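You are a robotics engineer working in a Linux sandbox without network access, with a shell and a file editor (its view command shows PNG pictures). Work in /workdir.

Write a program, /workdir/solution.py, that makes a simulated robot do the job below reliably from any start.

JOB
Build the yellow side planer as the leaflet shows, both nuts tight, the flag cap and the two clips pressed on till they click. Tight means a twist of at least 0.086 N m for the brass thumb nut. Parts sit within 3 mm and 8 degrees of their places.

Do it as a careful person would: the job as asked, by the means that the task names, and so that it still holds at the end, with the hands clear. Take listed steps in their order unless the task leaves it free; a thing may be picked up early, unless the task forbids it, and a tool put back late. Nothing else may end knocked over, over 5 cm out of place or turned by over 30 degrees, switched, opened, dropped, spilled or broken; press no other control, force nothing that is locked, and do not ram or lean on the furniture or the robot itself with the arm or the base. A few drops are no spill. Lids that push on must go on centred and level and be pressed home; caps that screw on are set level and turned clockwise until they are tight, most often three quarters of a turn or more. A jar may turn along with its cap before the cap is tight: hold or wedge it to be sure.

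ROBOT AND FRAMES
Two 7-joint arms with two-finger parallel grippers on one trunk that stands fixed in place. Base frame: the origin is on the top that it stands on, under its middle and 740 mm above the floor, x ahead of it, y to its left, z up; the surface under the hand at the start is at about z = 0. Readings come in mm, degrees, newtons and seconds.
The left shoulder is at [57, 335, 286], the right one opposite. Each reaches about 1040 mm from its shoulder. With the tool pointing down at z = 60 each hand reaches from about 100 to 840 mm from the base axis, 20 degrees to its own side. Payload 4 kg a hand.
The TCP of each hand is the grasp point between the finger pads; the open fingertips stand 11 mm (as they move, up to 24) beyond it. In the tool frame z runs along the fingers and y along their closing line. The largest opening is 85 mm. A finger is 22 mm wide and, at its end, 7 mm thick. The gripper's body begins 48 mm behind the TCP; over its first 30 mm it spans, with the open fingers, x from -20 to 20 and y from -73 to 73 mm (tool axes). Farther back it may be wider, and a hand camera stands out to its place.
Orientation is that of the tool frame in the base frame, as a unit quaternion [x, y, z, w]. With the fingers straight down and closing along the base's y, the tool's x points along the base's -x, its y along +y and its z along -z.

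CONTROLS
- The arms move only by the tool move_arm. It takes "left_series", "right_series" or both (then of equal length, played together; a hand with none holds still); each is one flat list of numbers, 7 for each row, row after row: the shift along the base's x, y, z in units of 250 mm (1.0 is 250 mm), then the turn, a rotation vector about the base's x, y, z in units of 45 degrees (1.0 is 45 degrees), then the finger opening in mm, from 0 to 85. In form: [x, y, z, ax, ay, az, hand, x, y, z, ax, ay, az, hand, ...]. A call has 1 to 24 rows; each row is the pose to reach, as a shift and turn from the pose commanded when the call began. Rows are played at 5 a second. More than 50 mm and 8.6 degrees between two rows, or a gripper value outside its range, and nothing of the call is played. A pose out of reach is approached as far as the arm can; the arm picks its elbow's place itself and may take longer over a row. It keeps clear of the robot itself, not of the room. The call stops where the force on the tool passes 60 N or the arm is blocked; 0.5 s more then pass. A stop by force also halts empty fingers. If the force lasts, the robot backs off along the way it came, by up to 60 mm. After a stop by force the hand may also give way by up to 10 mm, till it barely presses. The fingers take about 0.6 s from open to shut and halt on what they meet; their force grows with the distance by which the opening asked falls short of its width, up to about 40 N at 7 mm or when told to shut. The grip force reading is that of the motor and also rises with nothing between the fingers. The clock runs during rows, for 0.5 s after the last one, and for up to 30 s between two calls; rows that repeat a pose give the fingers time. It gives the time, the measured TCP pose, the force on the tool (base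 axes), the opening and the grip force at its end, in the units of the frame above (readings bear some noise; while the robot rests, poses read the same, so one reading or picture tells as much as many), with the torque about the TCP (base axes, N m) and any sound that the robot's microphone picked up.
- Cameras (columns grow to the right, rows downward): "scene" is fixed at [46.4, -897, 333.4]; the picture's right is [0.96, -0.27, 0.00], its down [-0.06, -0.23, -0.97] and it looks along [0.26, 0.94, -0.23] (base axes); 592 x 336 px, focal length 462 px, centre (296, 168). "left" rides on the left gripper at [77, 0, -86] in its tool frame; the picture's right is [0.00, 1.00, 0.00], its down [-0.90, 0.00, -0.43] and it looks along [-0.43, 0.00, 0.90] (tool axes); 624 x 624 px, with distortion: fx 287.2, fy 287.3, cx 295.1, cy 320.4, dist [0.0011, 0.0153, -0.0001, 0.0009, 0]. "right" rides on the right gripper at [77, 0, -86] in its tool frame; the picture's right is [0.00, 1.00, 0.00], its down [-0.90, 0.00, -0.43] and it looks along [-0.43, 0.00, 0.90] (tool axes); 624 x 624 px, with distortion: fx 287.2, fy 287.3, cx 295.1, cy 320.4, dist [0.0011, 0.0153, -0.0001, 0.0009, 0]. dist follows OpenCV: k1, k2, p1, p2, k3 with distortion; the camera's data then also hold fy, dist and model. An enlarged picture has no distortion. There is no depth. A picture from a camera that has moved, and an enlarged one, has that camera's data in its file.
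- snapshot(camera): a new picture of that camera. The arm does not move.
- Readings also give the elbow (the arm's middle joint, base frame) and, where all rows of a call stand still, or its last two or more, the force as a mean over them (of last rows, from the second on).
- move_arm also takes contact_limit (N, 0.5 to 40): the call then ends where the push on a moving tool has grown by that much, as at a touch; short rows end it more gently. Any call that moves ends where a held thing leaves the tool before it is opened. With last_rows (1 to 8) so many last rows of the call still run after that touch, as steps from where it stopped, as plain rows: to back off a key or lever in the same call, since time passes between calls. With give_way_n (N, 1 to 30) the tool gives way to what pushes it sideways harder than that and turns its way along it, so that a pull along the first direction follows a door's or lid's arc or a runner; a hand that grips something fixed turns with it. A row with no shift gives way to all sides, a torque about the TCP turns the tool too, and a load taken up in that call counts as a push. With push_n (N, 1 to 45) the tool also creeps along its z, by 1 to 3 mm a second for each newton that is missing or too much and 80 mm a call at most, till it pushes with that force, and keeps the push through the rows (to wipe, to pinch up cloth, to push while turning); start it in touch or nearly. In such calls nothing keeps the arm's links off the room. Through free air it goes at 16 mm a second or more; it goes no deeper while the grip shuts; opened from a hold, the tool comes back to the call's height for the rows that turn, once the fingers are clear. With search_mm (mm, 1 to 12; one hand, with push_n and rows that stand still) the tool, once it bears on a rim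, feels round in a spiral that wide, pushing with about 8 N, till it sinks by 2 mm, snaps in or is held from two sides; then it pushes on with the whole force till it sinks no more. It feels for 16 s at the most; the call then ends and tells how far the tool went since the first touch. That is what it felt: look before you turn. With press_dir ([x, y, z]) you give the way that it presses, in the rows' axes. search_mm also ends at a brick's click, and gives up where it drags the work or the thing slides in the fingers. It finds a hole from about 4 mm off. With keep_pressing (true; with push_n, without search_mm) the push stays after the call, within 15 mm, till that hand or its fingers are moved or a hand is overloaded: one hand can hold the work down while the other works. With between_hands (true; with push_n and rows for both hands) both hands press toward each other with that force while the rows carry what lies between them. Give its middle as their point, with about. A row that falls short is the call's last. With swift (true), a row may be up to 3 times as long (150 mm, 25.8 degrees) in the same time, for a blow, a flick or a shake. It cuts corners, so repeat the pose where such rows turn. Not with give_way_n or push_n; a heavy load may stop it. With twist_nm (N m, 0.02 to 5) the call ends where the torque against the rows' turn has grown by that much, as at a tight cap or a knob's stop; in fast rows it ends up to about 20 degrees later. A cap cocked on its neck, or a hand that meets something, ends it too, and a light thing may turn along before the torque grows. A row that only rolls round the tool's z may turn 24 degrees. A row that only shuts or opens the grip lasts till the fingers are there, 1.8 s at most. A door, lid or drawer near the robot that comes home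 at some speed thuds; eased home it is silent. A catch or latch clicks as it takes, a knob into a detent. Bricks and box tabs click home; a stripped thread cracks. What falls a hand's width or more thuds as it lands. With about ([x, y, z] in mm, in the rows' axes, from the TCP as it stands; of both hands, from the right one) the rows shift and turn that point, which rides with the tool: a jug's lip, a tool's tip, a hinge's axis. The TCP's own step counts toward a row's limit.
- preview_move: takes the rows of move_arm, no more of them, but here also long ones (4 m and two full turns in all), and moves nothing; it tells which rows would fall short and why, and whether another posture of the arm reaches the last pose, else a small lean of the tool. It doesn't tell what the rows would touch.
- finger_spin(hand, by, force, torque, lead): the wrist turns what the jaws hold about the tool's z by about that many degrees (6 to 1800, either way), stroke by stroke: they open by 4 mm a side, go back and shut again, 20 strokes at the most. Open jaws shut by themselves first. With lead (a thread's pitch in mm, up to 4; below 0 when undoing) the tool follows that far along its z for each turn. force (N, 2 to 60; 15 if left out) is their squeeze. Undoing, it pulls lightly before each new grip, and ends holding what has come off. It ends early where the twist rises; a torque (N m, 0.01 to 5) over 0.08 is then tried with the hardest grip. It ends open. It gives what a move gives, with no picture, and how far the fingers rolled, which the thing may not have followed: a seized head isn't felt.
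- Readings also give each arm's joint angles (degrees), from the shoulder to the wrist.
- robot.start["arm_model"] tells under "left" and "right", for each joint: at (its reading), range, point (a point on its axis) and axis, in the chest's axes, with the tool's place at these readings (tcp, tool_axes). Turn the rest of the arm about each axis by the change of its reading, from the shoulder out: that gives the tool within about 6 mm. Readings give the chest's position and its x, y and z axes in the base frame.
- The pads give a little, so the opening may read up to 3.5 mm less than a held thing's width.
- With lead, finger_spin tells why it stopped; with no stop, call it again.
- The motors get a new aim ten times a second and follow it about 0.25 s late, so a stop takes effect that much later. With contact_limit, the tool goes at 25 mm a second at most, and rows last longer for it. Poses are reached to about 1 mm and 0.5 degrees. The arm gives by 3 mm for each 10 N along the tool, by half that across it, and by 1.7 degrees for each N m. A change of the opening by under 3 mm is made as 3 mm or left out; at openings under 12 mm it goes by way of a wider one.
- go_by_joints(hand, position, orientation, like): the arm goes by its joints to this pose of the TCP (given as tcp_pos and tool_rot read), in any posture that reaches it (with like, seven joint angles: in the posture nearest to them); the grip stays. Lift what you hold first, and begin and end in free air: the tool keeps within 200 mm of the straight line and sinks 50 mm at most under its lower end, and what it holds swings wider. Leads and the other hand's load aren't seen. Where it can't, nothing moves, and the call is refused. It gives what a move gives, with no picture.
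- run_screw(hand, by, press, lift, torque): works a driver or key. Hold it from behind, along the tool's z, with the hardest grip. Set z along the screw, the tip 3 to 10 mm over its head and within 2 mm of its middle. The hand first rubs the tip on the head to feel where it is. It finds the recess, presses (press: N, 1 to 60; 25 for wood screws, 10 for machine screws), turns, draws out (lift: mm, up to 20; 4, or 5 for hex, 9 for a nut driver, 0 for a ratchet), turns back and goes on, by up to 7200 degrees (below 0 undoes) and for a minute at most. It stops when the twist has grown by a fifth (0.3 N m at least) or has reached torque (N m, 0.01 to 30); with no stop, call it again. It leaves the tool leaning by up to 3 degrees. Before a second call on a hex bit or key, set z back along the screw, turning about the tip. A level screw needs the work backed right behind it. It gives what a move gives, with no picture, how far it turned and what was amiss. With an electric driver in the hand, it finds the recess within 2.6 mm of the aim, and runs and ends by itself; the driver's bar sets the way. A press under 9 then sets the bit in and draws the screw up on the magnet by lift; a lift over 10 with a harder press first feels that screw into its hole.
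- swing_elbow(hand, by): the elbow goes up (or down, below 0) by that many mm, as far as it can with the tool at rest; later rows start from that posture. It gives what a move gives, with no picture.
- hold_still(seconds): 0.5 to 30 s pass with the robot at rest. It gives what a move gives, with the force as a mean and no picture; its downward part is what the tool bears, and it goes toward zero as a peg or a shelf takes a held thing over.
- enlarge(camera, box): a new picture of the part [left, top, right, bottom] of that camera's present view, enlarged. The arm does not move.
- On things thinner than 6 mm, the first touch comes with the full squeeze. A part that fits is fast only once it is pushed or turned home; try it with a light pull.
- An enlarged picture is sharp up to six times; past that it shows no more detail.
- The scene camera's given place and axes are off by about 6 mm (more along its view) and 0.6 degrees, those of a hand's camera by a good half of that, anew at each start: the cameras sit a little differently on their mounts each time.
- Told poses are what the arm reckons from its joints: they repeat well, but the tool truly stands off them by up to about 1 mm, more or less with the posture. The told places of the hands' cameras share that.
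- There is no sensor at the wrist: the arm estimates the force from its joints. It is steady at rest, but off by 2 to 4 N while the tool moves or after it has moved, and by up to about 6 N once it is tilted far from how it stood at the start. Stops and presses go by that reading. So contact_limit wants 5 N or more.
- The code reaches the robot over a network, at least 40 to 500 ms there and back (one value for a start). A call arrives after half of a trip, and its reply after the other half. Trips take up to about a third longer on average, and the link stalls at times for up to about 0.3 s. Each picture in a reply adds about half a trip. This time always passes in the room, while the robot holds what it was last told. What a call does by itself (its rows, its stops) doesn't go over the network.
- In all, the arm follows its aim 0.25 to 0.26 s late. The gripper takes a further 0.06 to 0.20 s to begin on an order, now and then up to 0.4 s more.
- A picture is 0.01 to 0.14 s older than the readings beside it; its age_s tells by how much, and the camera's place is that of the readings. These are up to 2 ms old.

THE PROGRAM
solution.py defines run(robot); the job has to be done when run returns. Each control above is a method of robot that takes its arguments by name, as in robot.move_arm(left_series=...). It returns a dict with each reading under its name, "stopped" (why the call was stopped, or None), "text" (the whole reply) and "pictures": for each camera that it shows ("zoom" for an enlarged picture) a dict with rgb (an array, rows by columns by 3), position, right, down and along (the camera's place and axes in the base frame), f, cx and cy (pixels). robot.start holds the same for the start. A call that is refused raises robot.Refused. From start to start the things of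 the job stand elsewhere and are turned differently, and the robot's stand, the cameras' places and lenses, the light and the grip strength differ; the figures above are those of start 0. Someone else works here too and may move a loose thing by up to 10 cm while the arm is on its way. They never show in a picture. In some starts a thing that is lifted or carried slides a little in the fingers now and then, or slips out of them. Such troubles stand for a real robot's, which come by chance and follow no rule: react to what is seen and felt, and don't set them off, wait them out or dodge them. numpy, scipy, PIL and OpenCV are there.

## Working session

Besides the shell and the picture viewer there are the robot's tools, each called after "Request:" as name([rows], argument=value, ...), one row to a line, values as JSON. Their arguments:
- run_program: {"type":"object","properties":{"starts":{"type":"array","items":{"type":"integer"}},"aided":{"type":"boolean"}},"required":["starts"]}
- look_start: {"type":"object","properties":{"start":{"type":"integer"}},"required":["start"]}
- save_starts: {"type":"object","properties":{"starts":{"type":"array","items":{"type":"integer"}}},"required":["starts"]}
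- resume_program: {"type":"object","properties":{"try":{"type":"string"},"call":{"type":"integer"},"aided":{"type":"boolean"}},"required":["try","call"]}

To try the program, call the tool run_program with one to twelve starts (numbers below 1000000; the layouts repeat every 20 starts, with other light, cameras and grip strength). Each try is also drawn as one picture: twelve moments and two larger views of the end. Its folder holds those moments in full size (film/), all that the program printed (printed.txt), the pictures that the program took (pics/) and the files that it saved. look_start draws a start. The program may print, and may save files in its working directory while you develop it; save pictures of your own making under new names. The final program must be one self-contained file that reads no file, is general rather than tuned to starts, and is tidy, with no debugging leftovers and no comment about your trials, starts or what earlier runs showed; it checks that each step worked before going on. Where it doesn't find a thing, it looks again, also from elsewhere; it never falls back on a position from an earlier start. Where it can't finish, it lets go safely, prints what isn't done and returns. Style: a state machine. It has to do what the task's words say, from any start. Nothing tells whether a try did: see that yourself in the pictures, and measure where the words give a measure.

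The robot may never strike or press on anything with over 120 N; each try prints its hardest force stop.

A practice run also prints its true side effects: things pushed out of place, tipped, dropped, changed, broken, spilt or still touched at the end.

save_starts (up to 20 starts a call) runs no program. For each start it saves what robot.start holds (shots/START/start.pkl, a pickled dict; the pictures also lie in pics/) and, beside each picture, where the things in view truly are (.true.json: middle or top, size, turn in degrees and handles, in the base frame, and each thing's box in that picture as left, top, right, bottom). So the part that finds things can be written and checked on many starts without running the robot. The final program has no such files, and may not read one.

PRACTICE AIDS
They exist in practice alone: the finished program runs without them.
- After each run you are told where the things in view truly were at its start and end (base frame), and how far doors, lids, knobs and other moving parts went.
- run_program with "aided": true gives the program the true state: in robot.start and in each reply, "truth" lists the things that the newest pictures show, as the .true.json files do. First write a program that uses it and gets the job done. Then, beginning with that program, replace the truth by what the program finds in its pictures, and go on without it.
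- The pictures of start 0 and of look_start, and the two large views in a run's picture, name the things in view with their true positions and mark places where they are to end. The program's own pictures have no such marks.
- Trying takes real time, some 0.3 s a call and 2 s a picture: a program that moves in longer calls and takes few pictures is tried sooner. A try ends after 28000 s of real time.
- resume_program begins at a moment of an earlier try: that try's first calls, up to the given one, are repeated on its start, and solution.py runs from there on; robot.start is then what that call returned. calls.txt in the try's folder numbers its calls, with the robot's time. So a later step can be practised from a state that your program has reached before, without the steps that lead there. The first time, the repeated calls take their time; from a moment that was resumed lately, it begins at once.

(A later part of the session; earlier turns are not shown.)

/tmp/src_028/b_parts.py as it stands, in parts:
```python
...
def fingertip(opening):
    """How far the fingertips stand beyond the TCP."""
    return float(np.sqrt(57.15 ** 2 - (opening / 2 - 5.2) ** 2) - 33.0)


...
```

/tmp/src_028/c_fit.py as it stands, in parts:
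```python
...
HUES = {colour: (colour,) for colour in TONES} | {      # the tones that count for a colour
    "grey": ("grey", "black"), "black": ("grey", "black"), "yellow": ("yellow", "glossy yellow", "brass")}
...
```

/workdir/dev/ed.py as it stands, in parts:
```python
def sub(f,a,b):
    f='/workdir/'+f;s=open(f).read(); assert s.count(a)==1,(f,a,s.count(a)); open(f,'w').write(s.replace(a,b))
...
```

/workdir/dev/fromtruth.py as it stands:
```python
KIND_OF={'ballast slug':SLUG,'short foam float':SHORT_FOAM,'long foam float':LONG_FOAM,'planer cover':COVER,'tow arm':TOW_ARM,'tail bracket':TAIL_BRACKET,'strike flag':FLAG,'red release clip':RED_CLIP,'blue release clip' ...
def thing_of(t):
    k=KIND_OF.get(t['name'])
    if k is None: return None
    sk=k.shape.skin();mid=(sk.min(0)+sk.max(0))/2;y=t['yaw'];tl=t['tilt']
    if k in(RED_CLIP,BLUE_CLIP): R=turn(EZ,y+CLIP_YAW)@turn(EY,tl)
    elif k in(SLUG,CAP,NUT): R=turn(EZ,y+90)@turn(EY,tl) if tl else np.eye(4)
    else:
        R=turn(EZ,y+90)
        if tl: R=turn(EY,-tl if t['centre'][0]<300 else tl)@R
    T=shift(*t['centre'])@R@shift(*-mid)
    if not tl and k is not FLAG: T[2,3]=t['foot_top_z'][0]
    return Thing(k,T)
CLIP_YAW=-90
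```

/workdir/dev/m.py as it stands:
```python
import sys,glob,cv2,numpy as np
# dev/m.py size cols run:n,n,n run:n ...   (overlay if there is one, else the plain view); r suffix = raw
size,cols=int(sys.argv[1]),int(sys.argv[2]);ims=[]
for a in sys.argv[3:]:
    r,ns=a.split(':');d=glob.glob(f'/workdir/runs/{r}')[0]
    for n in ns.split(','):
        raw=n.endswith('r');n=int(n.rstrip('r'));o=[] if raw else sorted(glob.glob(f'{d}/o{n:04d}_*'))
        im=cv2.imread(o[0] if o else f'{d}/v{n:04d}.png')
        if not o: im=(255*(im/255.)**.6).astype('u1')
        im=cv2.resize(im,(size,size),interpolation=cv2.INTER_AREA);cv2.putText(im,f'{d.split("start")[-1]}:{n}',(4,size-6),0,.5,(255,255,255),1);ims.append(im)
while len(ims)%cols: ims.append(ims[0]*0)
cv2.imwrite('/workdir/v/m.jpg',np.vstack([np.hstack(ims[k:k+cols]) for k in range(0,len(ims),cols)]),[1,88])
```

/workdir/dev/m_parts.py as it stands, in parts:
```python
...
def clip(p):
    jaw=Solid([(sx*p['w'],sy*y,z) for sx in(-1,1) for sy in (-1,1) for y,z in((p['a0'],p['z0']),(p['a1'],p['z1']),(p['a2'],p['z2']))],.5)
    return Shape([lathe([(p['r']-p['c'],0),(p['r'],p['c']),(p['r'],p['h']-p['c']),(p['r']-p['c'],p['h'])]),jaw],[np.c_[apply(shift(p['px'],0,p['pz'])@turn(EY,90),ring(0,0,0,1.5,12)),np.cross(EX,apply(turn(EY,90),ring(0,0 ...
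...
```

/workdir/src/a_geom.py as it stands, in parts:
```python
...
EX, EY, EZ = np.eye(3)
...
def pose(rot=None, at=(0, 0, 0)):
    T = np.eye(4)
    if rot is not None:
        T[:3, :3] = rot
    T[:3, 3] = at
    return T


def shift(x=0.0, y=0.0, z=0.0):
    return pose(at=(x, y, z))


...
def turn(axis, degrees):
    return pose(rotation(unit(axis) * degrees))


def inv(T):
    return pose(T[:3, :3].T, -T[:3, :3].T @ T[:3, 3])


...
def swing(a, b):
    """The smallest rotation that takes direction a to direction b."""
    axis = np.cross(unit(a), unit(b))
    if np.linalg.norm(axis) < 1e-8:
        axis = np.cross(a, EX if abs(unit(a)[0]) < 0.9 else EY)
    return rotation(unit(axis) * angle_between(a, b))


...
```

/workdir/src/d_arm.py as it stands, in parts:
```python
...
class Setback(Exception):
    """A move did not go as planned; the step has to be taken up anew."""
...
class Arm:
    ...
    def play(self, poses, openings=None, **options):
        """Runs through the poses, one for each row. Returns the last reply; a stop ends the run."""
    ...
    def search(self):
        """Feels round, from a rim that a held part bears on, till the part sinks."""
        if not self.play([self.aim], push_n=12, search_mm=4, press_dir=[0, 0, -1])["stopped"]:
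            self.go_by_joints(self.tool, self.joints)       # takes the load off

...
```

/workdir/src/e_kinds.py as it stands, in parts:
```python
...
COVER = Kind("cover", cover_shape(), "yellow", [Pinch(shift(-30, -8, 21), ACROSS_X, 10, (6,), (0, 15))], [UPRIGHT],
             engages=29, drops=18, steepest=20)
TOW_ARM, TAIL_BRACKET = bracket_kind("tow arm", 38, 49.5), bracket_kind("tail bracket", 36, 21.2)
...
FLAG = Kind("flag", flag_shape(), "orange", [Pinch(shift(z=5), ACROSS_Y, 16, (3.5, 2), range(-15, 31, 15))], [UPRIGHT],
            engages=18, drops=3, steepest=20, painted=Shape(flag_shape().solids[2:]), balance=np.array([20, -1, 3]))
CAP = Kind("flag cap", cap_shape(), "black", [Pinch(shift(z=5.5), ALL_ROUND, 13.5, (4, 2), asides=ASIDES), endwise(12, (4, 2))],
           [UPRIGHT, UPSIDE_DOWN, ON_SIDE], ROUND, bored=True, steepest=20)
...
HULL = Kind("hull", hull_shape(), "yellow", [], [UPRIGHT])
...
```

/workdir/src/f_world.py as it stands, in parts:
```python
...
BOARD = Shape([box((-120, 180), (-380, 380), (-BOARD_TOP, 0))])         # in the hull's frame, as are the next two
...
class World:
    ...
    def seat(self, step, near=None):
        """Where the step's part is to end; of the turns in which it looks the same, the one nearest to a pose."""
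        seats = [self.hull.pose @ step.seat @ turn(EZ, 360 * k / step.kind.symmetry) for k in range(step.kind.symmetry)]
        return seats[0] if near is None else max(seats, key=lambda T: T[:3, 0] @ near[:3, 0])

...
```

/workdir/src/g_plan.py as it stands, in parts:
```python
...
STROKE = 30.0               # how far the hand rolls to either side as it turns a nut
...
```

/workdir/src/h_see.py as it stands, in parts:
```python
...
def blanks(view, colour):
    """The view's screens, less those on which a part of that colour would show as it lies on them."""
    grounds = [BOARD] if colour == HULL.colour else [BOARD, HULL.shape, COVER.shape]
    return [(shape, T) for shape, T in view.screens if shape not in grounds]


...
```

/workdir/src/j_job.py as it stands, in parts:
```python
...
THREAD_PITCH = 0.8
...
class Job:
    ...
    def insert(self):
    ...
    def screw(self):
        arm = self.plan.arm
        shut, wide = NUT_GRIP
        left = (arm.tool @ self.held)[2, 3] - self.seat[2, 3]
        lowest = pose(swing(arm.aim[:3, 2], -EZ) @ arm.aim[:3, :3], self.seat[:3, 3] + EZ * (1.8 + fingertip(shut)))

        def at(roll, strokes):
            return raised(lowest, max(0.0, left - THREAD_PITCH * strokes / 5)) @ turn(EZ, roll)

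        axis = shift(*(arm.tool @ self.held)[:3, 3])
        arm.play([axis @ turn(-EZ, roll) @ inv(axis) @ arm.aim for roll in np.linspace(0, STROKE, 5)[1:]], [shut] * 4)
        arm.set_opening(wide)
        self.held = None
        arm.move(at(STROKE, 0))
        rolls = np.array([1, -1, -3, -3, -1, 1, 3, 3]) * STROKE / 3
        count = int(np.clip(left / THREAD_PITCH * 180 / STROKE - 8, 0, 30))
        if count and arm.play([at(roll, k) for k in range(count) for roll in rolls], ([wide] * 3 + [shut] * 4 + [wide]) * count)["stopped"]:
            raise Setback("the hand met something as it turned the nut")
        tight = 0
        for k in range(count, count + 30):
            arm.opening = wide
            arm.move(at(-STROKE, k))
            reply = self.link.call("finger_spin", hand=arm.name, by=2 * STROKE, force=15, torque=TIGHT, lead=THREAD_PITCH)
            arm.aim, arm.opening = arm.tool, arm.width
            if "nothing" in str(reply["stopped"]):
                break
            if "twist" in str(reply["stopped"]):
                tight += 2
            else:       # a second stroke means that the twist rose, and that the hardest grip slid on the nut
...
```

```bash
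cd /workdir; grep -n "thumb nut" runs/031_start105/log.txt | head -20; sed -n '/== thumb nut/,$p' runs/031_start105/log.txt | cut -c1-220 | head -120
```

```text
23:   id#22 thumb nut[ 393.3 -186.2   32.2] up[ 0.  0. -1.] s0.43 f0.73 v1.00 w1.44 UNSURE 0.6s
24:   id#23 thumb nut[183.9 -93.9   6.3] up[-0.  0.  1.] s0.79 f0.79 v1.00 w1.91 0.4s
25:   id#24 thumb nut[448.9 -18.6  24.3] up[0. 0. 1.] s0.82 f0.89 v1.00 w2.07 0.6s
345:== thumb nut[448.9 -18.6  24.3] up[0. 0. 1.] r c0.5 lean 0/0 w18/30 g0.2   3s
350:   confirm#244 thumb nut[449.  -17.7  24.3] up[-0.  0.  1.] s0.85 f0.89 v1.00 w2.15 d[0.  0.9 0.  0.  0.  1. ]
405:   seat#290 thumb nut d[ 0.4  0.5  0.7 -0.1  0.6  0.1] s0.87/0.87 n136
407:== thumb nut[183.9 -93.9   6.3] up[-0.  0.  1.] l c0.3 lean 0/0 w18/30 g0.2   1s
413:   confirm#295 thumb nut[183.7 -93.9   6.3] up[0. 0. 1.] s0.87 f0.89 v1.00 w2.19 d[-0.2  0.   0.  -0.  -0.   0.2]
452:   id#324 thumb nut[ 392.4 -185.9   34.9] up[-1.  0. -0.] s0.51 f0.81 v1.00 w1.53 0.8s
456:   id#329 thumb nut[ 316.8 -127.1   35.9] up[-1.   0.   0.2] s0.63 f0.54 v1.00 w1.36 1.0s
457:   id#330 thumb nut[ 338.6 -127.2   36.1] up[-1.  -0.   0.2] s0.57 f0.58 v1.00 w1.33 1.0s
460:   id#334 thumb nut[300.2  88.7  53.5] up[-1. -0. -0.] s0.25 f0.11 v1.00 w0.51 UNSURE 0.7s
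465:   id#341 thumb nut[ 390.3 -174.8   34.4] up[-1.   0.   0.2] s0.45 f0.51 v1.00 w1.04 UNSURE 0.8s
468:   id#345 thumb nut[344.2 -99.4  56.9] up[-0. -0.  1.] s0.63 f0.93 v1.00 w1.13 UNSURE 0.9s
469:   id#346 thumb nut[300.2  75.7  53.5] up[-1. -0. -0.] s0.29 f0.08 v1.00 w0.39 UNSURE 0.5s
470:   id#347 thumb nut[ 389.6 -182.2   40.3] up[ 0.1 -0.1  1. ] s0.41 f0.44 v1.00 w0.96 UNSURE 0.9s
473:   id#351 thumb nut[324.4  43.5  53.5] up[-1.  0. -0.] s0.21 f0.59 v1.00 w0.90 UNSURE 1.0s
474:   id#352 thumb nut[ 391.3 -176.6   32.2] up[-0.7  0.   0.7] s0.43 f0.44 v0.97 w0.96 UNSURE 1.2s
475:   id#353 thumb nut[ 378.8 -265.8   35.9] up[-0.9 -0.   0.4] s0.37 f0.55 v1.00 w0.77 UNSURE 1.2s
480:   id#360 thumb nut[317.8 116.8  45.4] up[-1. -0. -0.] s0.37 f0.45 v0.50 w0.84 UNSURE 0.9s
== thumb nut[448.9 -18.6  24.3] up[0. 0. 1.] r c0.5 lean 0/0 w18/30 g0.2   3s
[APPROACH #240 t500]
  #241 t504 move_a3 r  p[342.9 -60.2 217.9] F[-1.1  0.3  1.1] M[0.06, -0.18, 0.14] w20.0 g0.0  
  #242 t514 go_by_ r  p[448.8 -19.  217. ] F[ 0.6 -0.3  2.4] M[0.08, 0.23, 0.13] w20.0 g0.1 dq[-1.6 -0.1 -2.6 -0.1  1.5  0.2 -1.4] 
  #243 t516 move_a5 r  p[448.9 -18.6 103.7] F[-0.3  1.2  2.1] M[-0.15, -0.1, 0.22] w30.0 g0.1  
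   confirm#244 thumb nut[449.  -17.7  24.3] up[-0.  0.  1.] s0.85 f0.89 v1.00 w2.15 d[0.  0.9 0.  0.  0.  1. ]
[GRASP #244 t516]
  #245 t517 move_a1 r  p[449.1 -18.5  93.3] F[-0.1  0.   2.2] M[0.12, -0.05, 0.16] w30.0 g0.1  
  #246 t520 move_a9 r {'contact_limit': 10.0} p[448.8 -18.   48.8] F[-0.3  1.2  0.6] M[-0.18, 0.06, 0.17] w30.0 g0.0  
   feel#246 free d[-0.2 -0.3 -0.  -0.  -0.2 -0.1] F[-0.3  1.2  0.6]
  #247 t521 move_a1 r  p[449.  -17.9  49.1] F[-0.1  1.2  0.9] M[-0.19, 0.06, 0.17] w17.8 g33.1  
  #248 t522 move_a4 r  p[449.1 -17.9  74. ] F[-0.3 -0.4 -0.2] M[0.25, 0.08, 0.11] w17.8 g32.6  
[CARRY #248 t522]
   inhand#249 d[ 0.2  0.   0.3  0.   0.  -0. ] s0.95 n122 w17.8 0.1s
  #250 t525 move_a9 r  p[343.   40.5 106.6] F[ 0.  -0.2  1. ] M[0.24, 0.06, 0.16] w17.8 g32.6  
[INSERT #250 t525]
   base#251 d[-0.8  0.  -1.3  0.2  0.   0. ] s0.98/0.98 n191
   inhand#252 d[-0.   0.   0.1  0.   0.1  0. ] s0.94 n122 w17.8 0.1s
  #253 t528 move_a3 r  p[343.   40.1  93.8] F[-1.6  0.1  2.2] M[0.1, -0.16, 0.03] w17.8 g33.0  
  #254 t529 move_a6 r {'contact_limit': 8.0} p[343.5  40.4  86.2] F[-1.8 -0.3  2.6] M[0.15, -0.25, 0.01] w17.8 g33.2  stopped in row 6 (right hand): the force on the tool changed by as much as was asked; the commanded po
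   feel#254 hit d[ 0.5 -0.1  8.1 -0.1 -0.2  0.1] F[-1.8 -0.3  2.6]
   inhand#255 d[ 0.2  0.   0.1  0.  -0.1 -0. ] s0.94 n105 w17.8 0.1s
   lower#255 ok h5.5 e0
[SCREW #255 t529]
  #256 t531 move_a4 r  p[343.3  40.8  86.4] F[1.5 0.8 1.7] M[-0.04, -0.09, -0.11] w17.0 g16.1  
  #257 t532 move_a1 r  p[343.2  40.8  86.4] F[-0.2  0.2  2.2] M[-0.03, -0.03, -0.07] w23.7 g0.0  
  #258 t533 move_a1 r  p[343.1  40.7  82.8] F[-0.2 -0.2  1.6] M[-0.01, -0.05, -0.07] w23.7 g0.1  
  #259 t542 move_a24 r  p[342.7  41.   83.1] F[0.3 0.7 2.3] M[0.03, 0.12, 0.08] w24.1 g0.0  
  #260 t551 move_a24 r  p[342.5  41.5  82.4] F[0.1 0.6 1. ] M[-0.13, 0.15, -0.03] w24.1 g0.0  
  #261 t560 move_a24 r  p[343.3  41.2  81.6] F[-0.8  1.6  1. ] M[-0.08, -0.1, 0.12] w24.1 g0.0  
  #262 t569 move_a24 r  p[343.   40.7  81.3] F[-0.8  0.7  1. ] M[0.02, -0.08, 0.05] w24.1 g0.0  
  #263 t578 move_a24 r  p[342.8  41.3  80.9] F[0.8 1.4 2.2] M[-0.04, 0.17, 0.2] w23.7 g0.0  
  #264 t587 move_a24 r  p[342.9  41.   80.2] F[-0.9 -0.1  2.1] M[0.14, -0.02, 0.05] w23.7 g0.1  
  #265 t596 move_a24 r  p[343.   41.2  80. ] F[-1.3  0.   2.4] M[0.09, -0.12, 0.16] w24.1 g0.1  
  #266 t605 move_a24 r  p[342.5  41.3  79.7] F[-0.4 -0.5  2.1] M[0.12, -0.12, 0.03] w24.1 g0.0  
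  #267 t614 move_a24 r  p[342.4  41.   79. ] F[0.7 0.9 2.1] M[-0.02, 0.11, 0.03] w24.1 g0.1  
  #268 t623 move_a24 r  p[342.7  40.8  78.6] F[0.2 0.5 2.3] M[0.04, 0.13, 0.06] w24.1 g0.0  
  #269 t626 move_a10 r  p[342.9  41.2  78.7] F[ 0.  -0.3  2. ] M[0.14, 0.0, 0.0] w24.1 g0.1  
KEYS ['stopped', 'text', 'fingers rolled', 'strokes', 'pictures'] 1
  #270 t632 finger r {'by': 60.0, 'force': 15, 'torque': 0.18, 'lead': 0.8} p[343.3  40.8  77.9] F[0.3 0.1 1.1] M[0.07, 0.07, 0.2] w26.3 g0.0  fingers rolled: 60.0 | strokes: 1
  #271 t635 move_a11 r  p[343.3  41.3  77.9] F[-0.6  0.3  1.4] M[-0.08, -0.07, 0.1] w23.7 g0.1  
  #272 t641 finger r {'by': 60.0, 'force': 15, 'torque': 0.18, 'lead': 0.8} p[343.8  41.2  77.7] F[-0.3 -0.1  1.7] M[0.1, 0.02, 0.1] w26.3 g0.0  fingers rolled: 60.0 | strokes: 1
  #273 t644 move_a10 r  p[343.1  41.3  78.3] F[0.1 0.3 2.3] M[0.04, 0.07, 0.11] w23.7 g0.0  
  #274 t651 finger r {'by': 60.0, 'force': 15, 'torque': 0.18, 'lead': 0.8} p[343.4  41.   77.9] F[-0.2  1.4  1.9] M[0.04, 0.06, 0.11] w28.1 g0.0  fingers rolled: 60.0 | strokes: 1
  #275 t653 move_a10 r  p[343.3  40.5  77.9] F[0.6 0.6 2.2] M[0.05, 0.1, 0.04] w24.1 g0.0  
  #276 t660 finger r {'by': 60.0, 'force': 15, 'torque': 0.18, 'lead': 0.8} p[343.5  40.5  77.6] F[-0.7  0.4  1.5] M[-0.02, 0.01, 0.11] w26.3 g0.1  fingers rolled: 60.0 | strokes: 1
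  #277 t663 move_a11 r  p[343.   41.1  78.1] F[-0.5 -1.1  2.8] M[0.31, 0.02, 0.05] w23.7 g0.2  
  #278 t669 finger r {'by': 60.0, 'force': 15, 'torque': 0.18, 'lead': 0.8} p[343.3  41.1  77.8] F[-0.4  1.3  1.9] M[-0.23, -0.17, 0.13] w26.3 g0.2  fingers rolled: 60.0 | strokes: 1
  #279 t672 move_a10 r  p[343.4  41.   76.8] F[-1.1 -0.2  2.4] M[0.15, -0.22, 0.1] w23.7 g0.1  
  #280 t678 finger r {'by': 60.0, 'force': 15, 'torque': 0.18, 'lead': 0.8} p[343.2  41.2  77.6] F[-0.8  0.   1.6] M[0.09, -0.03, 0.17] w28.1 g0.0  fingers rolled: 60.0 | strokes: 1
  #281 t681 move_a11 r  p[343.1  40.9  77.5] F[-1.   0.2  0.2] M[0.12, -0.14, 0.15] w24.1 g0.0  
  #282 t688 finger r {'by': 60.0, 'force': 15, 'torque': 0.18, 'lead': 0.8} p[343.1  40.7  77.3] F[ 0.5 -0.5  2.8] M[0.21, 0.07, -0.05] w26.3 g0.0  fingers rolled: 60.0 | strokes: 1
  #283 t691 move_a11 r  p[343.3  41.3  77.2] F[-0.3 -0.6  1.5] M[0.24, 0.01, 0.08] w23.3 g0.1  
  #284 t704 finger r {'by': 60.0, 'force': 15, 'torque': 0.18, 'lead': 0.8} p[344.5  41.2  77.5] F[-0.8  0.2  1.4] M[0.06, -0.15, -0.06] w27.4 g0.0  fingers rolled: 36.0 | strokes: 2 | stopped: the twist at the wrist ros
  #285 t707 move_a8 r  p[343.1  40.7  76.8] F[-0.2  0.5  2.7] M[0.06, -0.08, -0.07] w24.4 g0.1  
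  #286 t718 finger r {'by': 60.0, 'force': 15, 'torque': 0.18, 'lead': 0.8} p[344.5  40.7  76.9] F[-0.2  1.2  1.8] M[0.0, 0.0, 0.07] w26.3 g0.0  fingers rolled: 2.0 | strokes: 2 | stopped: the twist at the wrist rose to 
[RELEASE #286 t718]
  #287 t719 move_a1 r  p[344.5  40.7  77. ] F[-0.2  1.2  1.8] M[0.0, 0.0, 0.06] w26.3 g0.1  
  #288 t720 move_a3 r  p[344.1  40.1 122.5] F[-0.2  0.   1.5] M[0.11, 0.07, 0.01] w26.3 g0.0  
   base#289 d[ 0.6 -1.6 -1.   0.1  0.   0.6] s0.99/0.99 n252
   seat#290 thumb nut d[ 0.4  0.5  0.7 -0.1  0.6  0.1] s0.87/0.87 n136
[CHOOSE #290 t720]
== thumb nut[183.9 -93.9   6.3] up[-0.  0.  1.] l c0.3 lean 0/0 w18/30 g0.2   1s
[APPROACH #290 t720]
  #291 t723 move_a3 r  p[343.4  40.2 218.1] F[-0.9  0.2  1.8] M[0.06, -0.01, 0.02] w26.3 g0.0  
  #292 t728 go_by_ r  p[ 254.  -559.1  526.3] F[-0.4 -0.7  0.8] M[0.22, 0.05, 0.06] w26.3 g0.2 dq[ 3.4  0.1  2.4 -0.6  0.7  0.5 -0.8] 
  #293 t733 go_by_ l  p[183.3 -93.8 216.3] F[-1.   0.4 -0.9] M[0.01, -0.23, 0.12] w18.5 g0.1 dq[-0.2 -0.1 -0.8 -0.2  0.7  0.3 -0.8] 
  #294 t734 move_a6 l  p[183.7 -94.1  84.5] F[-2.5 -0.5 -1.7] M[-0.03, -0.35, 0.19] w29.2 g0.0  
   confirm#295 thumb nut[183.7 -93.9   6.3] up[0. 0. 1.] s0.87 f0.89 v1.00 w2.19 d[-0.2  0.   0.  -0.  -0.   0.2]
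[GRASP #295 t734]
  #296 t736 move_a1 l  p[183.4 -93.1  74.4] F[ 0.3 -0.8 -0.4] M[0.17, 0.03, 0.13] w29.2 g0.0  
  #297 t739 move_a9 l {'contact_limit': 10.0} p[183.6 -94.   30.1] F[-2.  -0.6 -1.1] M[0.16, -0.44, 0.24] w29.2 g0.0  
   feel#297 free d[ 0.5  0.1  0.1  0.1 -0.2 -0.1] F[-2.  -0.6 -1.1]
  #298 t740 move_a1 l  p[183.5 -93.8  29.8] F[-1.9 -0.5 -1.1] M[0.16, -0.42, 0.25] w17.8 g32.7  
  #299 t742 move_a4 l  p[182.8 -94.   55.2] F[ 0.4 -1.  -2.9] M[0.12, -0.02, 0.01] w17.8 g32.4  
[CARRY #299 t742]
   inhand#300 d[-0.1  0.1 -0.2  0.  -0.   0. ] s0.95 n109 w17.8 0.1s
  #301 t745 move_a13 l  p[343.7 -98.3 105. ] F[-3.2 -1.7 -2.1] M[0.17, -0.5, 0.06] w17.8 g32.7  
[INSERT #301 t745]
   base#302 d[ 0.1 -1.7  0.1  0.2 -0.2  0.2] s0.90/0.72 n258
   inhand#303 d[ 0.   0.  -0.1 -0.  -0.1 -0. ] s0.93 n110 w17.8 0.1s
  #304 t748 move_a3 l  p[ 343.7 -100.4   94.2] F[-2.  -0.8 -1.4] M[0.16, -0.38, 0.14] w17.8 g33.0  
  #305 t750 move_a6 l {'contact_limit': 8.0} p[343.5 -99.9  89.5] F[ 0.  -0.5 -0.8] M[0.25, -0.11, 0.24] w17.8 g33.1  stopped in row 5 (left hand): the force on the tool changed by as much as was asked; the commanded pos
   feel#305 hit d[-0.4  0.5 11.8  0.1  0.1  0.2] F[ 0.  -0.5 -0.8]
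   inhand#306 d[ 0.  -0.  -0.1 -0.  -0.1  0. ] s0.95 n110 w17.8 0.1s
  #307 t752 move_a4 l {'contact_limit': 18.0} p[ 344.7 -101.2   88.7] F[-1.3 -2.8 -0.5] M[0.35, -0.29, 0.18] w17.8 g33.5  stopped in row 4 (left hand): the force on the tool changed by as much as was asked; the commanded
   feel#307 hit d[ 0.8 -0.8 11.  -0.3 -0.3  0.1] F[-1.3 -2.8 -0.5]
   inhand#308 d[-0.6 -0.1 -0.5 -0.   0.2  0. ] s0.91 n110 w17.8 0.1s
  #309 t762 move_a1 l {'push_n': 12, 'search_mm': 4, 'press_dir': [0, 0, -1]} p[342.9 -97.4  83.7] F[-0.5 -0.2 -1. ] M[0.01, 0.05, 0.13] w17.0 g32.6  the left tool went since the first touch: [-2.1, 2.7, -3.8] | stopped 
   inhand#310 d[-0.4  0.  -0.4  0.   0.2 -0. ] s0.92 n101 w17.0 0.1s
   lower#310 ok h4.5 e0
[SCREW #310 t762]
  #311 t764 move_a4 l  p[343.  -98.1  83.4] F[-3.1 -1.8  0.9] M[0.24, -0.43, 0.23] w18.1 g18.1  
  #312 t766 move_a1 l  p[343.  -98.1  83.4] F[-2.3 -1.8  0.7] M[0.21, -0.44, 0.25] w24.1 g0.0  
  #313 t767 move_a1 l  p[ 343.8 -100.    82.2] F[-2.  -0.9  0.2] M[-0.02, -0.39, 0.1] w24.1 g0.1  
  #314 t775 move_a24 l  p[ 344.  -100.1   81.7] F[-2.3 -2.1 -0.8] M[0.42, -0.32, -0.06] w24.1 g0.1  
  #315 t784 move_a24 l  p[ 344.3 -100.    80.9] F[-1.4 -2.1 -0.4] M[0.26, -0.24, 0.1] w24.1 g0.1  
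  #316 t793 move_a24 l  p[ 344.  -100.2   80.4] F[0.3 0.1 1. ] M[0.02, 0.02, 0.16] w24.1 g0.0  
  #317 t802 move_a24 l  p[ 344.  -100.2   80.4] F[-0.5 -0.9 -1.4] M[0.15, -0.1, 0.17] w24.1 g0.0  
  #318 t810 move_a24 l  p[343.8 -98.6  79.6] F[-0.3  2.8 -0.9] M[0.1, -0.17, 0.16] w17.0 g3.8  stopped in row 22 (left hand): the held thing left the tool; the commanded pose is now the measured one
SCREW: the hand met something as it turned the nut
[RECOVER #318 t810]
[SURVEY #318 t810]
  #319 t812 move_a4 l  p[343.9 -98.7 215.8] F[-1.6 -0.7  0. ] M[0.08, -0.29, 0.02] w24.1 g0.0  
  #320 t822 go_by_ l  p[284.3 149.8 395.2] F[-0.1 -1.3 -1.6] M[0.13, -0.27, 0.04] w24.1 g0.1 dq[-1.8 -0.2 -1.8 -0.2 -0.2  0.1  0.1] 
  #321 t824 move_a2 l  p[284.3 149.8 395.2] F[ 0.  -1.4 -1.7] M[0.13, -0.26, 0.05] w85.1 g0.1  
   base#322 d[-0.2  1.  -0.5  0.  -0.1 -0.5] s0.93/0.93 n404
   id#324 thumb nut[ 392.4 -185.9   34.9] up[-1.  0. -0.] s0.51 f0.81 v1.00 w1.53 0.8s
  #325 t834 go_by_ l  p[342.4 431.7 524.8] F[-1.  -0.2  0.3] M[-0.14, -0.06, 0.14] w85.1 g0.0 dq[ 4.5  0.   3.3 -0.3  0.9  0.4 -0.9] 
  #326 t843 go_by_ r  p[ 285.5 -280.1  396.7] F[-0.5  1.3  2.7] M[-0.04, -0.1, 0.2] w26.3 g0.1 dq[-1.6  0.2 -1.  -0.4 -0.4  0.2  0.5] 
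  #327 t844 move_a2 r  p[ 285.5 -280.1  396.7] F[-0.6  1.3  2.7] M[-0.03, -0.1, 0.2] w85.1 g0.0  
   id#329 thumb nut[ 316.8 -127.1   35.9] up[-1.   0.   0.2] s0.63 f0.54 v1.00 w1.36 1.0s
   id#330 thumb nut[ 338.6 -127.2   36.1] up[-1.  -0.   0.2] s0.57 f0.58 v1.00 w1.33 1.0s
  #331 t856 go_by_ r  p[ 253.6 -559.1  526. ] F[-1.3  1.9  0.9] M[-0.09, 0.0, 0.14] w85.1 g0.1 dq[ 3.2 -0.1  2.4 -0.3  0.6  0.3 -0.8] 
  #332 t865 go_by_ l  p[399.6 329.7 395.7] F[-1.1 -0.8  0.2] M[0.18, -0.18, -0.01] w85.1 g0.1 dq[ 0.5 -0.7  1.  -0.1 -0.4  0.2  0.2] 
   id#334 thumb nut[300.2  88.7  53.5] up[-1. -0. -0.] s0.25 f0.11 v1.00 w0.51 UNSURE 0.7s
  #335 t876 go_by_ l  p[342.2 431.4 525.1] F[-1.4 -1.4 -0.8] M[0.19, -0.26, 0.14] w85.1 g0.0 dq[-1.1  0.  -1.  -0.3  0.   0.2  0.2] 
  #336 t885 go_by_ r  p[ 400.1 -450.2  396.4] F[-1.4  0.2  1.2] M[0.02, -0.18, 0.12] w85.1 g0.0 dq[-0.8  0.  -0.7 -0.5 -0.   0.6  0.1] 
  #338 t894 go_by_ r  p[ 254.  -559.1  526. ] F[-0.9  1.5  0.7] M[-0.04, 0.05, -0.09] w85.1 g0.0 dq[ 3.2  0.1  2.5 -0.6  0.4  0.6 -0.6] 
  #339 t902 go_by_ l  p[370.2  -0.4 251.4] F[-0.8 -1.5 -2.6] M[0.18, -0.09, 0.26] w85.1 g0.1 dq[-1.9 -0.  -2.7 -0.2  1.   0.1 -1.1] 
```

```bash
cd /workdir; python3 dev/m.py 600 3 031_start105:289,302,302r,310,322,345
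```

```text
(no output)
```

View /workdir/v/m.jpg

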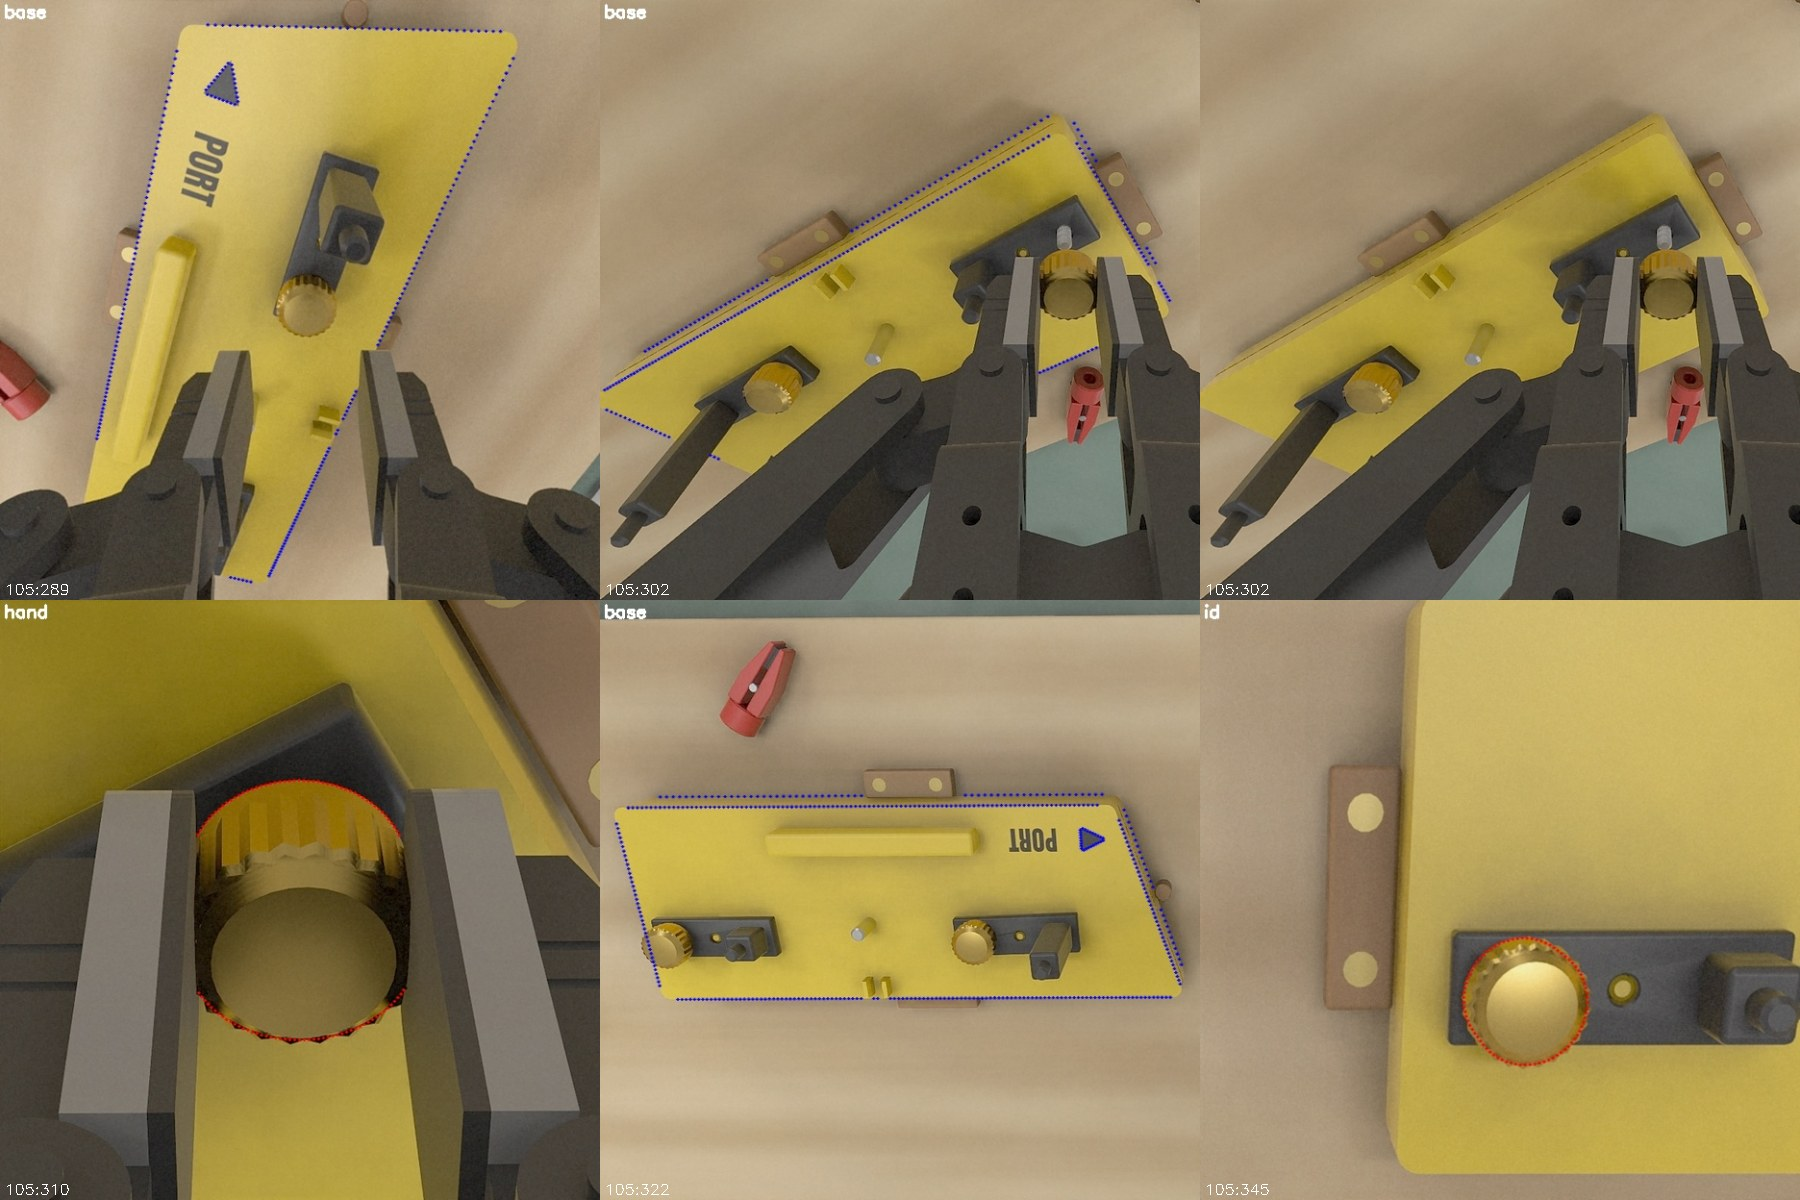

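```bash
cd /workdir; cat > dev/t_stats.py <<'E'
import glob,re,sys,collections
C=collections.defaultdict(collections.Counter)
for d in sorted(sum([glob.glob(f'runs/{p}_*') for p in sys.argv[1:]],[])):
    try: L=open(d+'/log.txt').read().split('\n')
    except: continue
    kind=None; searched=False; feels=0
    for l in L:
        if l.startswith('== ') and 'NO PLAN' not in l: kind=l[3:l.index('[')]
        if l.startswith('[INSERT'): searched=False; feels=0
        if 'search_mm' in l: searched=l
        if l.startswith('   feel#'): feels+=1
        if l.startswith('   lower#'):
            C[kind]['n']+=1
            if 'MISS' in l: C[kind]['miss']+=1; print(d[5:],kind,l)
            elif searched: C[kind]['search']+=1; print(d[5:],kind,l,re.search(r'touch: (\[.*?\])',searched) and re.search(r'touch: (\[.*?\])',searched).group(1))
            elif feels>1: C[kind]['firm']+=1
            searched=False; feels=0
for k,c in C.items(): print(k,dict(c))
E
python3 dev/t_stats.py 028 031; ls runs | tail -30
```

```text
028_start83 short foam    lower#147 MISS h11.6 e2
028_start86 long foam     lower#166 MISS h8.2 e3
028_start86 short foam    lower#192 MISS h9.3 e1
028_start86 blue clip    lower#501 ok h2.3 e0 [1.5, 0.1, -0.1]
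028_start89 red clip    lower#473 ok h1.2 e0 [2.0, -0.5, -9.1]
028_start91 short foam    lower#196 MISS h7.3 e0
028_start91 short foam    lower#202 MISS h12.9 e5
028_start91 short foam    lower#208 MISS h7.2 e3
028_start91 flag    lower#511 ok h0.2 e0 [0.0, -0.4, -16.6]
028_start92 red clip    lower#427 ok h2.3 e0 [2.5, 0.4, -7.9]
028_start97 red clip    lower#487 ok h2.2 e0 [2.1, -0.3, -8.0]
028_start98 short foam    lower#143 MISS h8.2 e0
031_start100 short foam    lower#142 MISS h10.9 e0
031_start100 red clip    lower#408 ok h0.6 e0 [-2.5, -0.6, -9.1]
031_start101 long foam     lower#126 MISS h7.4 e2
031_start101 long foam     lower#132 MISS h8.3 e3
031_start101 long foam     lower#138 MISS h10.6 e4
031_start101 long foam     lower#144 MISS h8.4 e6
031_start101 long foam     lower#150 MISS h7.3 e5
031_start101 long foam     lower#156 MISS h7.5 e5
031_start101 long foam     lower#162 MISS h9.1 e6
031_start101 flag    lower#400 ok h0.3 e0 [0.0, -0.2, -16.7]
031_start103 slug    lower#73 MISS h10.0 e0
031_start103 slug    lower#97 MISS h9.4 e0
031_start104 red clip    lower#414 ok h2.2 e0 [3.6, -0.8, -8.2]
031_start105 thumb nut    lower#310 ok h4.5 e0 [-2.1, 2.7, -3.8]
031_start110 short foam    lower#175 MISS h9.3 e1
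031_start116 thumb nut    lower#337 ok h4.0 e0 [-5.3, 3.1, -0.8]
031_start116 blue clip    lower#710 ok h2.4 e0 [3.2, 1.1, -8.1]
slug {'n': 98, 'miss': 2}
long foam  {'n': 32, 'miss': 8}
short foam {'n': 32, 'miss': 8}
cover {'n': 24, 'firm': 3}
tow arm {'n': 24, 'firm': 2}
tail brack {'n': 24, 'firm': 1}
thumb nut {'n': 47, 'search': 2}
flag {'n': 22, 'search': 2, 'firm': 2}
flag cap {'n': 21, 'firm': 3}
red clip {'n': 17, 'search': 5, 'firm': 2}
blue clip {'n': 17, 'search': 2, 'firm': 4}
025_start77
025_start78
026_start7
027_start73
028_start82
028_start83
028_start86
028_start89
028_start91
028_start92
028_start94
028_start95
028_start96
028_start97
028_start98
028_start99
029_start99
030_start96
031_start100
031_start101
031_start103
031_start104
031_start105
031_start107
031_start108
031_start110
031_start114
031_start115
031_start116
031_start119
```

```bash
cd /workdir; cp -r src /tmp/src_031; cat dev/ed.py; cat > /tmp/e1.py <<'E'
import sys; sys.path.insert(0,'dev')
from ed import *
sub('j_job','''        left = (arm.tool @ self.held)[2, 3] - self.seat[2, 3]
        lowest = pose(swing(arm.aim[:3, 2], -EZ) @ arm.aim[:3, :3], self.seat[:3, 3] + EZ * (1.8 + fingertip(shut)))
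''','''        nut = (arm.tool @ self.held)[:3, 3]
        left = nut[2] - self.seat[2, 3]
        lowest = pose(swing(arm.aim[:3, 2], -EZ) @ arm.aim[:3, :3], nut + EZ * (1.8 + fingertip(shut) - left))
''')
sub('j_job','''        axis = shift(*(arm.tool @ self.held)[:3, 3])
        arm.play([axis @ turn(-EZ, roll) @ inv(axis) @ arm.aim for''','''        arm.play([shift(*nut) @ turn(-EZ, roll) @ shift(*-nut) @ arm.aim for''')
sub('j_job','''        count = int(np.clip(left / THREAD_PITCH * 180 / STROKE - 8, 0, 30))
        if count and arm.play([at(roll, k) for k in range(count) for roll in rolls], ([wide] * 3 + [shut] * 4 + [wide]) * count)["stopped"]:
            raise Setback("the hand met something as it turned the nut")
        tight = 0
        for k in range(count, count + 30):
''','''        openings = [wide] * 3 + [shut] * 4 + [wide]
        loose, done = min(30.0, left / THREAD_PITCH * 180 / STROKE - 8), 0     # strokes: while the nut is sure to run free, and made
        while done + 3 <= loose and not arm.play([at(roll, done + k) for k in range(3) for roll in rolls], openings * 3)["stopped"]:
            done += 3
        tight = 0
        for k in range(done, 70):
''')
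sub('h_see','''    grounds = [BOARD] if colour == HULL.colour else [BOARD, HULL.shape, COVER.shape]
''','''    grounds = [BOARD] + [kind.shape for kind in (HULL, COVER, TOW_ARM, TAIL_BRACKET) if HUES[kind.colour] != HUES[colour]]
    grounds += [FLAG.shape] if colour == CAP.colour else []
''')
E
python3 /tmp/e1.py; cat dev/t_rec.py | head -40; cat dev/data.py
```

```text
def sub(f,a,b):
    f='/workdir/'+f;s=open(f).read(); assert s.count(a)==1,(f,a,s.count(a)); open(f,'w').write(s.replace(a,b))
def between(f,a,b,new):
    """replace from the start of a up to (not including) b"""
    f='/workdir/'+f;s=open(f).read(); assert s.count(a)==1,(f,a,s.count(a)); i=s.index(a);j=s.index(b,i+len(a)) if b else len(s); open(f,'w').write(s[:i]+new+s[j:])
from data import *
import time
KINDS=[SLUG,LONG_FOAM,SHORT_FOAM,COVER,TOW_ARM,TAIL_BRACKET,NUT,FLAG,CAP,RED_CLIP,BLUE_CLIP]
def woodof(v,H): return np.median(v.tones[v.mask(BOARD,H)&~covered(v,v.screens,3)],0)
def err(a,b):
    k=a.kind;A=a.skin;B=b.skin
    return max(cdist(A[::3],B).min(1).mean(),cdist(B[::3],A).min(1).mean())
ims=[]
for d in SETS if len(sys.argv)<2 else [x for x in SETS if x[-2:] in sys.argv[1].split(',')]:
    s=survey(d);H=s['hull'];th={k:thing_of(t) for k,t in enumerate(s['truth']) if 'yaw' in t};th={k:t for k,t in th.items() if t and t.kind is not HULL}
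    W={a:woodof(loadd(d,s['idx']['full',a]),H) for a in('left','right')}
    w=World(H);rel=Relief(w)
    for k,t in th.items():
        if len(sys.argv)>2 and sys.argv[2] not in t.kind.name: continue
        v=loadd(d,s['idx']['zoom',k]);v.wood=W[v.info['arm']]
        if t.kind is COVER: v.screens.append((HULL.shape,H))
        t0=time.time();near=v.at_height(v.project(apply(t.pose,t.kind.painted.middle))[0]+(8,-8),25)
        pa=Patch(v,look_alikes(t.kind),near,8);pa.recognise(rel);r=pa.all
        b=r[0];o=[x for x in r if x.thing.kind is not b.thing.kind or err(x.thing,b.thing)>1.5 or abs(x.thing.pose[2,2]-b.thing.pose[2,2])>1.5 and t.kind in(CAP,NUT)]
        e=b.thing.middle-t.middle;bad=b.thing.kind is not t.kind or np.abs(e).max()>2.5 or b.support<.65 or not b.sure or err(b.thing,t)>2.2
        print(d[-2:],f'{t.kind.name[:8]:8s}',f'{b.thing.kind.name[:8]:8s}',e.round(1),f'e{err(b.thing,t):.1f} w{b.worth:.2f} s{b.support:.2f} f{b.fill:.2f} v{b.seen:.2f} next {b.worth-o[0].worth if o else 9:.2f} {time.time()-t0:.1f}s','<<<<' if bad else '')
        if bad or len(sys.argv)>2:
            ims.append(cv2.resize(np.hstack([draw(v,[(b.thing.kind.shape,b.thing.pose)],1),cv2.cvtColor((v.likeness(t.kind.colour).clip(0,1)*255).astype('u1'),8)]),None,fx=.5,fy=.5))
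if ims: tile(ims[:18],3,'v/a.png')
from lib import *
exec(open('/workdir/dev/fromtruth.py').read())
SETS=sorted(glob.glob('/workdir/runs/01[23]_*'))
def loadd(d,n):
    p=pickle.load(open(f'{d}/v{n:04d}.pk','rb'));p['rgb']=cv2.imread(f'{d}/v{n:04d}.png')[...,::-1].copy()
    v=View(p,p['camera'],[(hand_shape(round(p['width'],1)),p['tool'])],p['tool']);v.info=p;v.tag=n
    return v
def survey(d): return pickle.load(open(d+'/survey.pk','rb'))Traceback (most recent call last):
  File "/tmp/e1.py", line 3, in <module>
    sub('j_job','''        left = (arm.tool @ self.held)[2, 3] - self.seat[2, 3]
    ~~~^^^^^^^^^^^^^^^^^^^^^^^^^^^^^^^^^^^^^^^^^^^^^^^^^^^^^^^^^^^^^^^^^^^^^^^^^
            lowest = pose(swing(arm.aim[:3, 2], -EZ) @ arm.aim[:3, :3], self.seat[:3, 3] + EZ * (1.8 + fingertip(shut)))
            ^^^^^^^^^^^^^^^^^^^^^^^^^^^^^^^^^^^^^^^^^^^^^^^^^^^^^^^^^^^^^^^^^^^^^^^^^^^^^^^^^^^^^^^^^^^^^^^^^^^^^^^^^^^^
    ...<2 lines>...
            lowest = pose(swing(arm.aim[:3, 2], -EZ) @ arm.aim[:3, :3], nut + EZ * (1.8 + fingertip(shut) - left))
            ^^^^^^^^^^^^^^^^^^^^^^^^^^^^^^^^^^^^^^^^^^^^^^^^^^^^^^^^^^^^^^^^^^^^^^^^^^^^^^^^^^^^^^^^^^^^^^^^^^^^^^
    ''')
    ^^^^
  File "/workdir/dev/ed.py", line 2, in sub
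    f='/workdir/'+f;s=open(f).read(); assert s.count(a)==1,(f,a,s.count(a)); open(f,'w').write(s.replace(a,b))
                      ~~~~^^^
FileNotFoundError: [Errno 2] No such file or directory: '/workdir/j_job'
```

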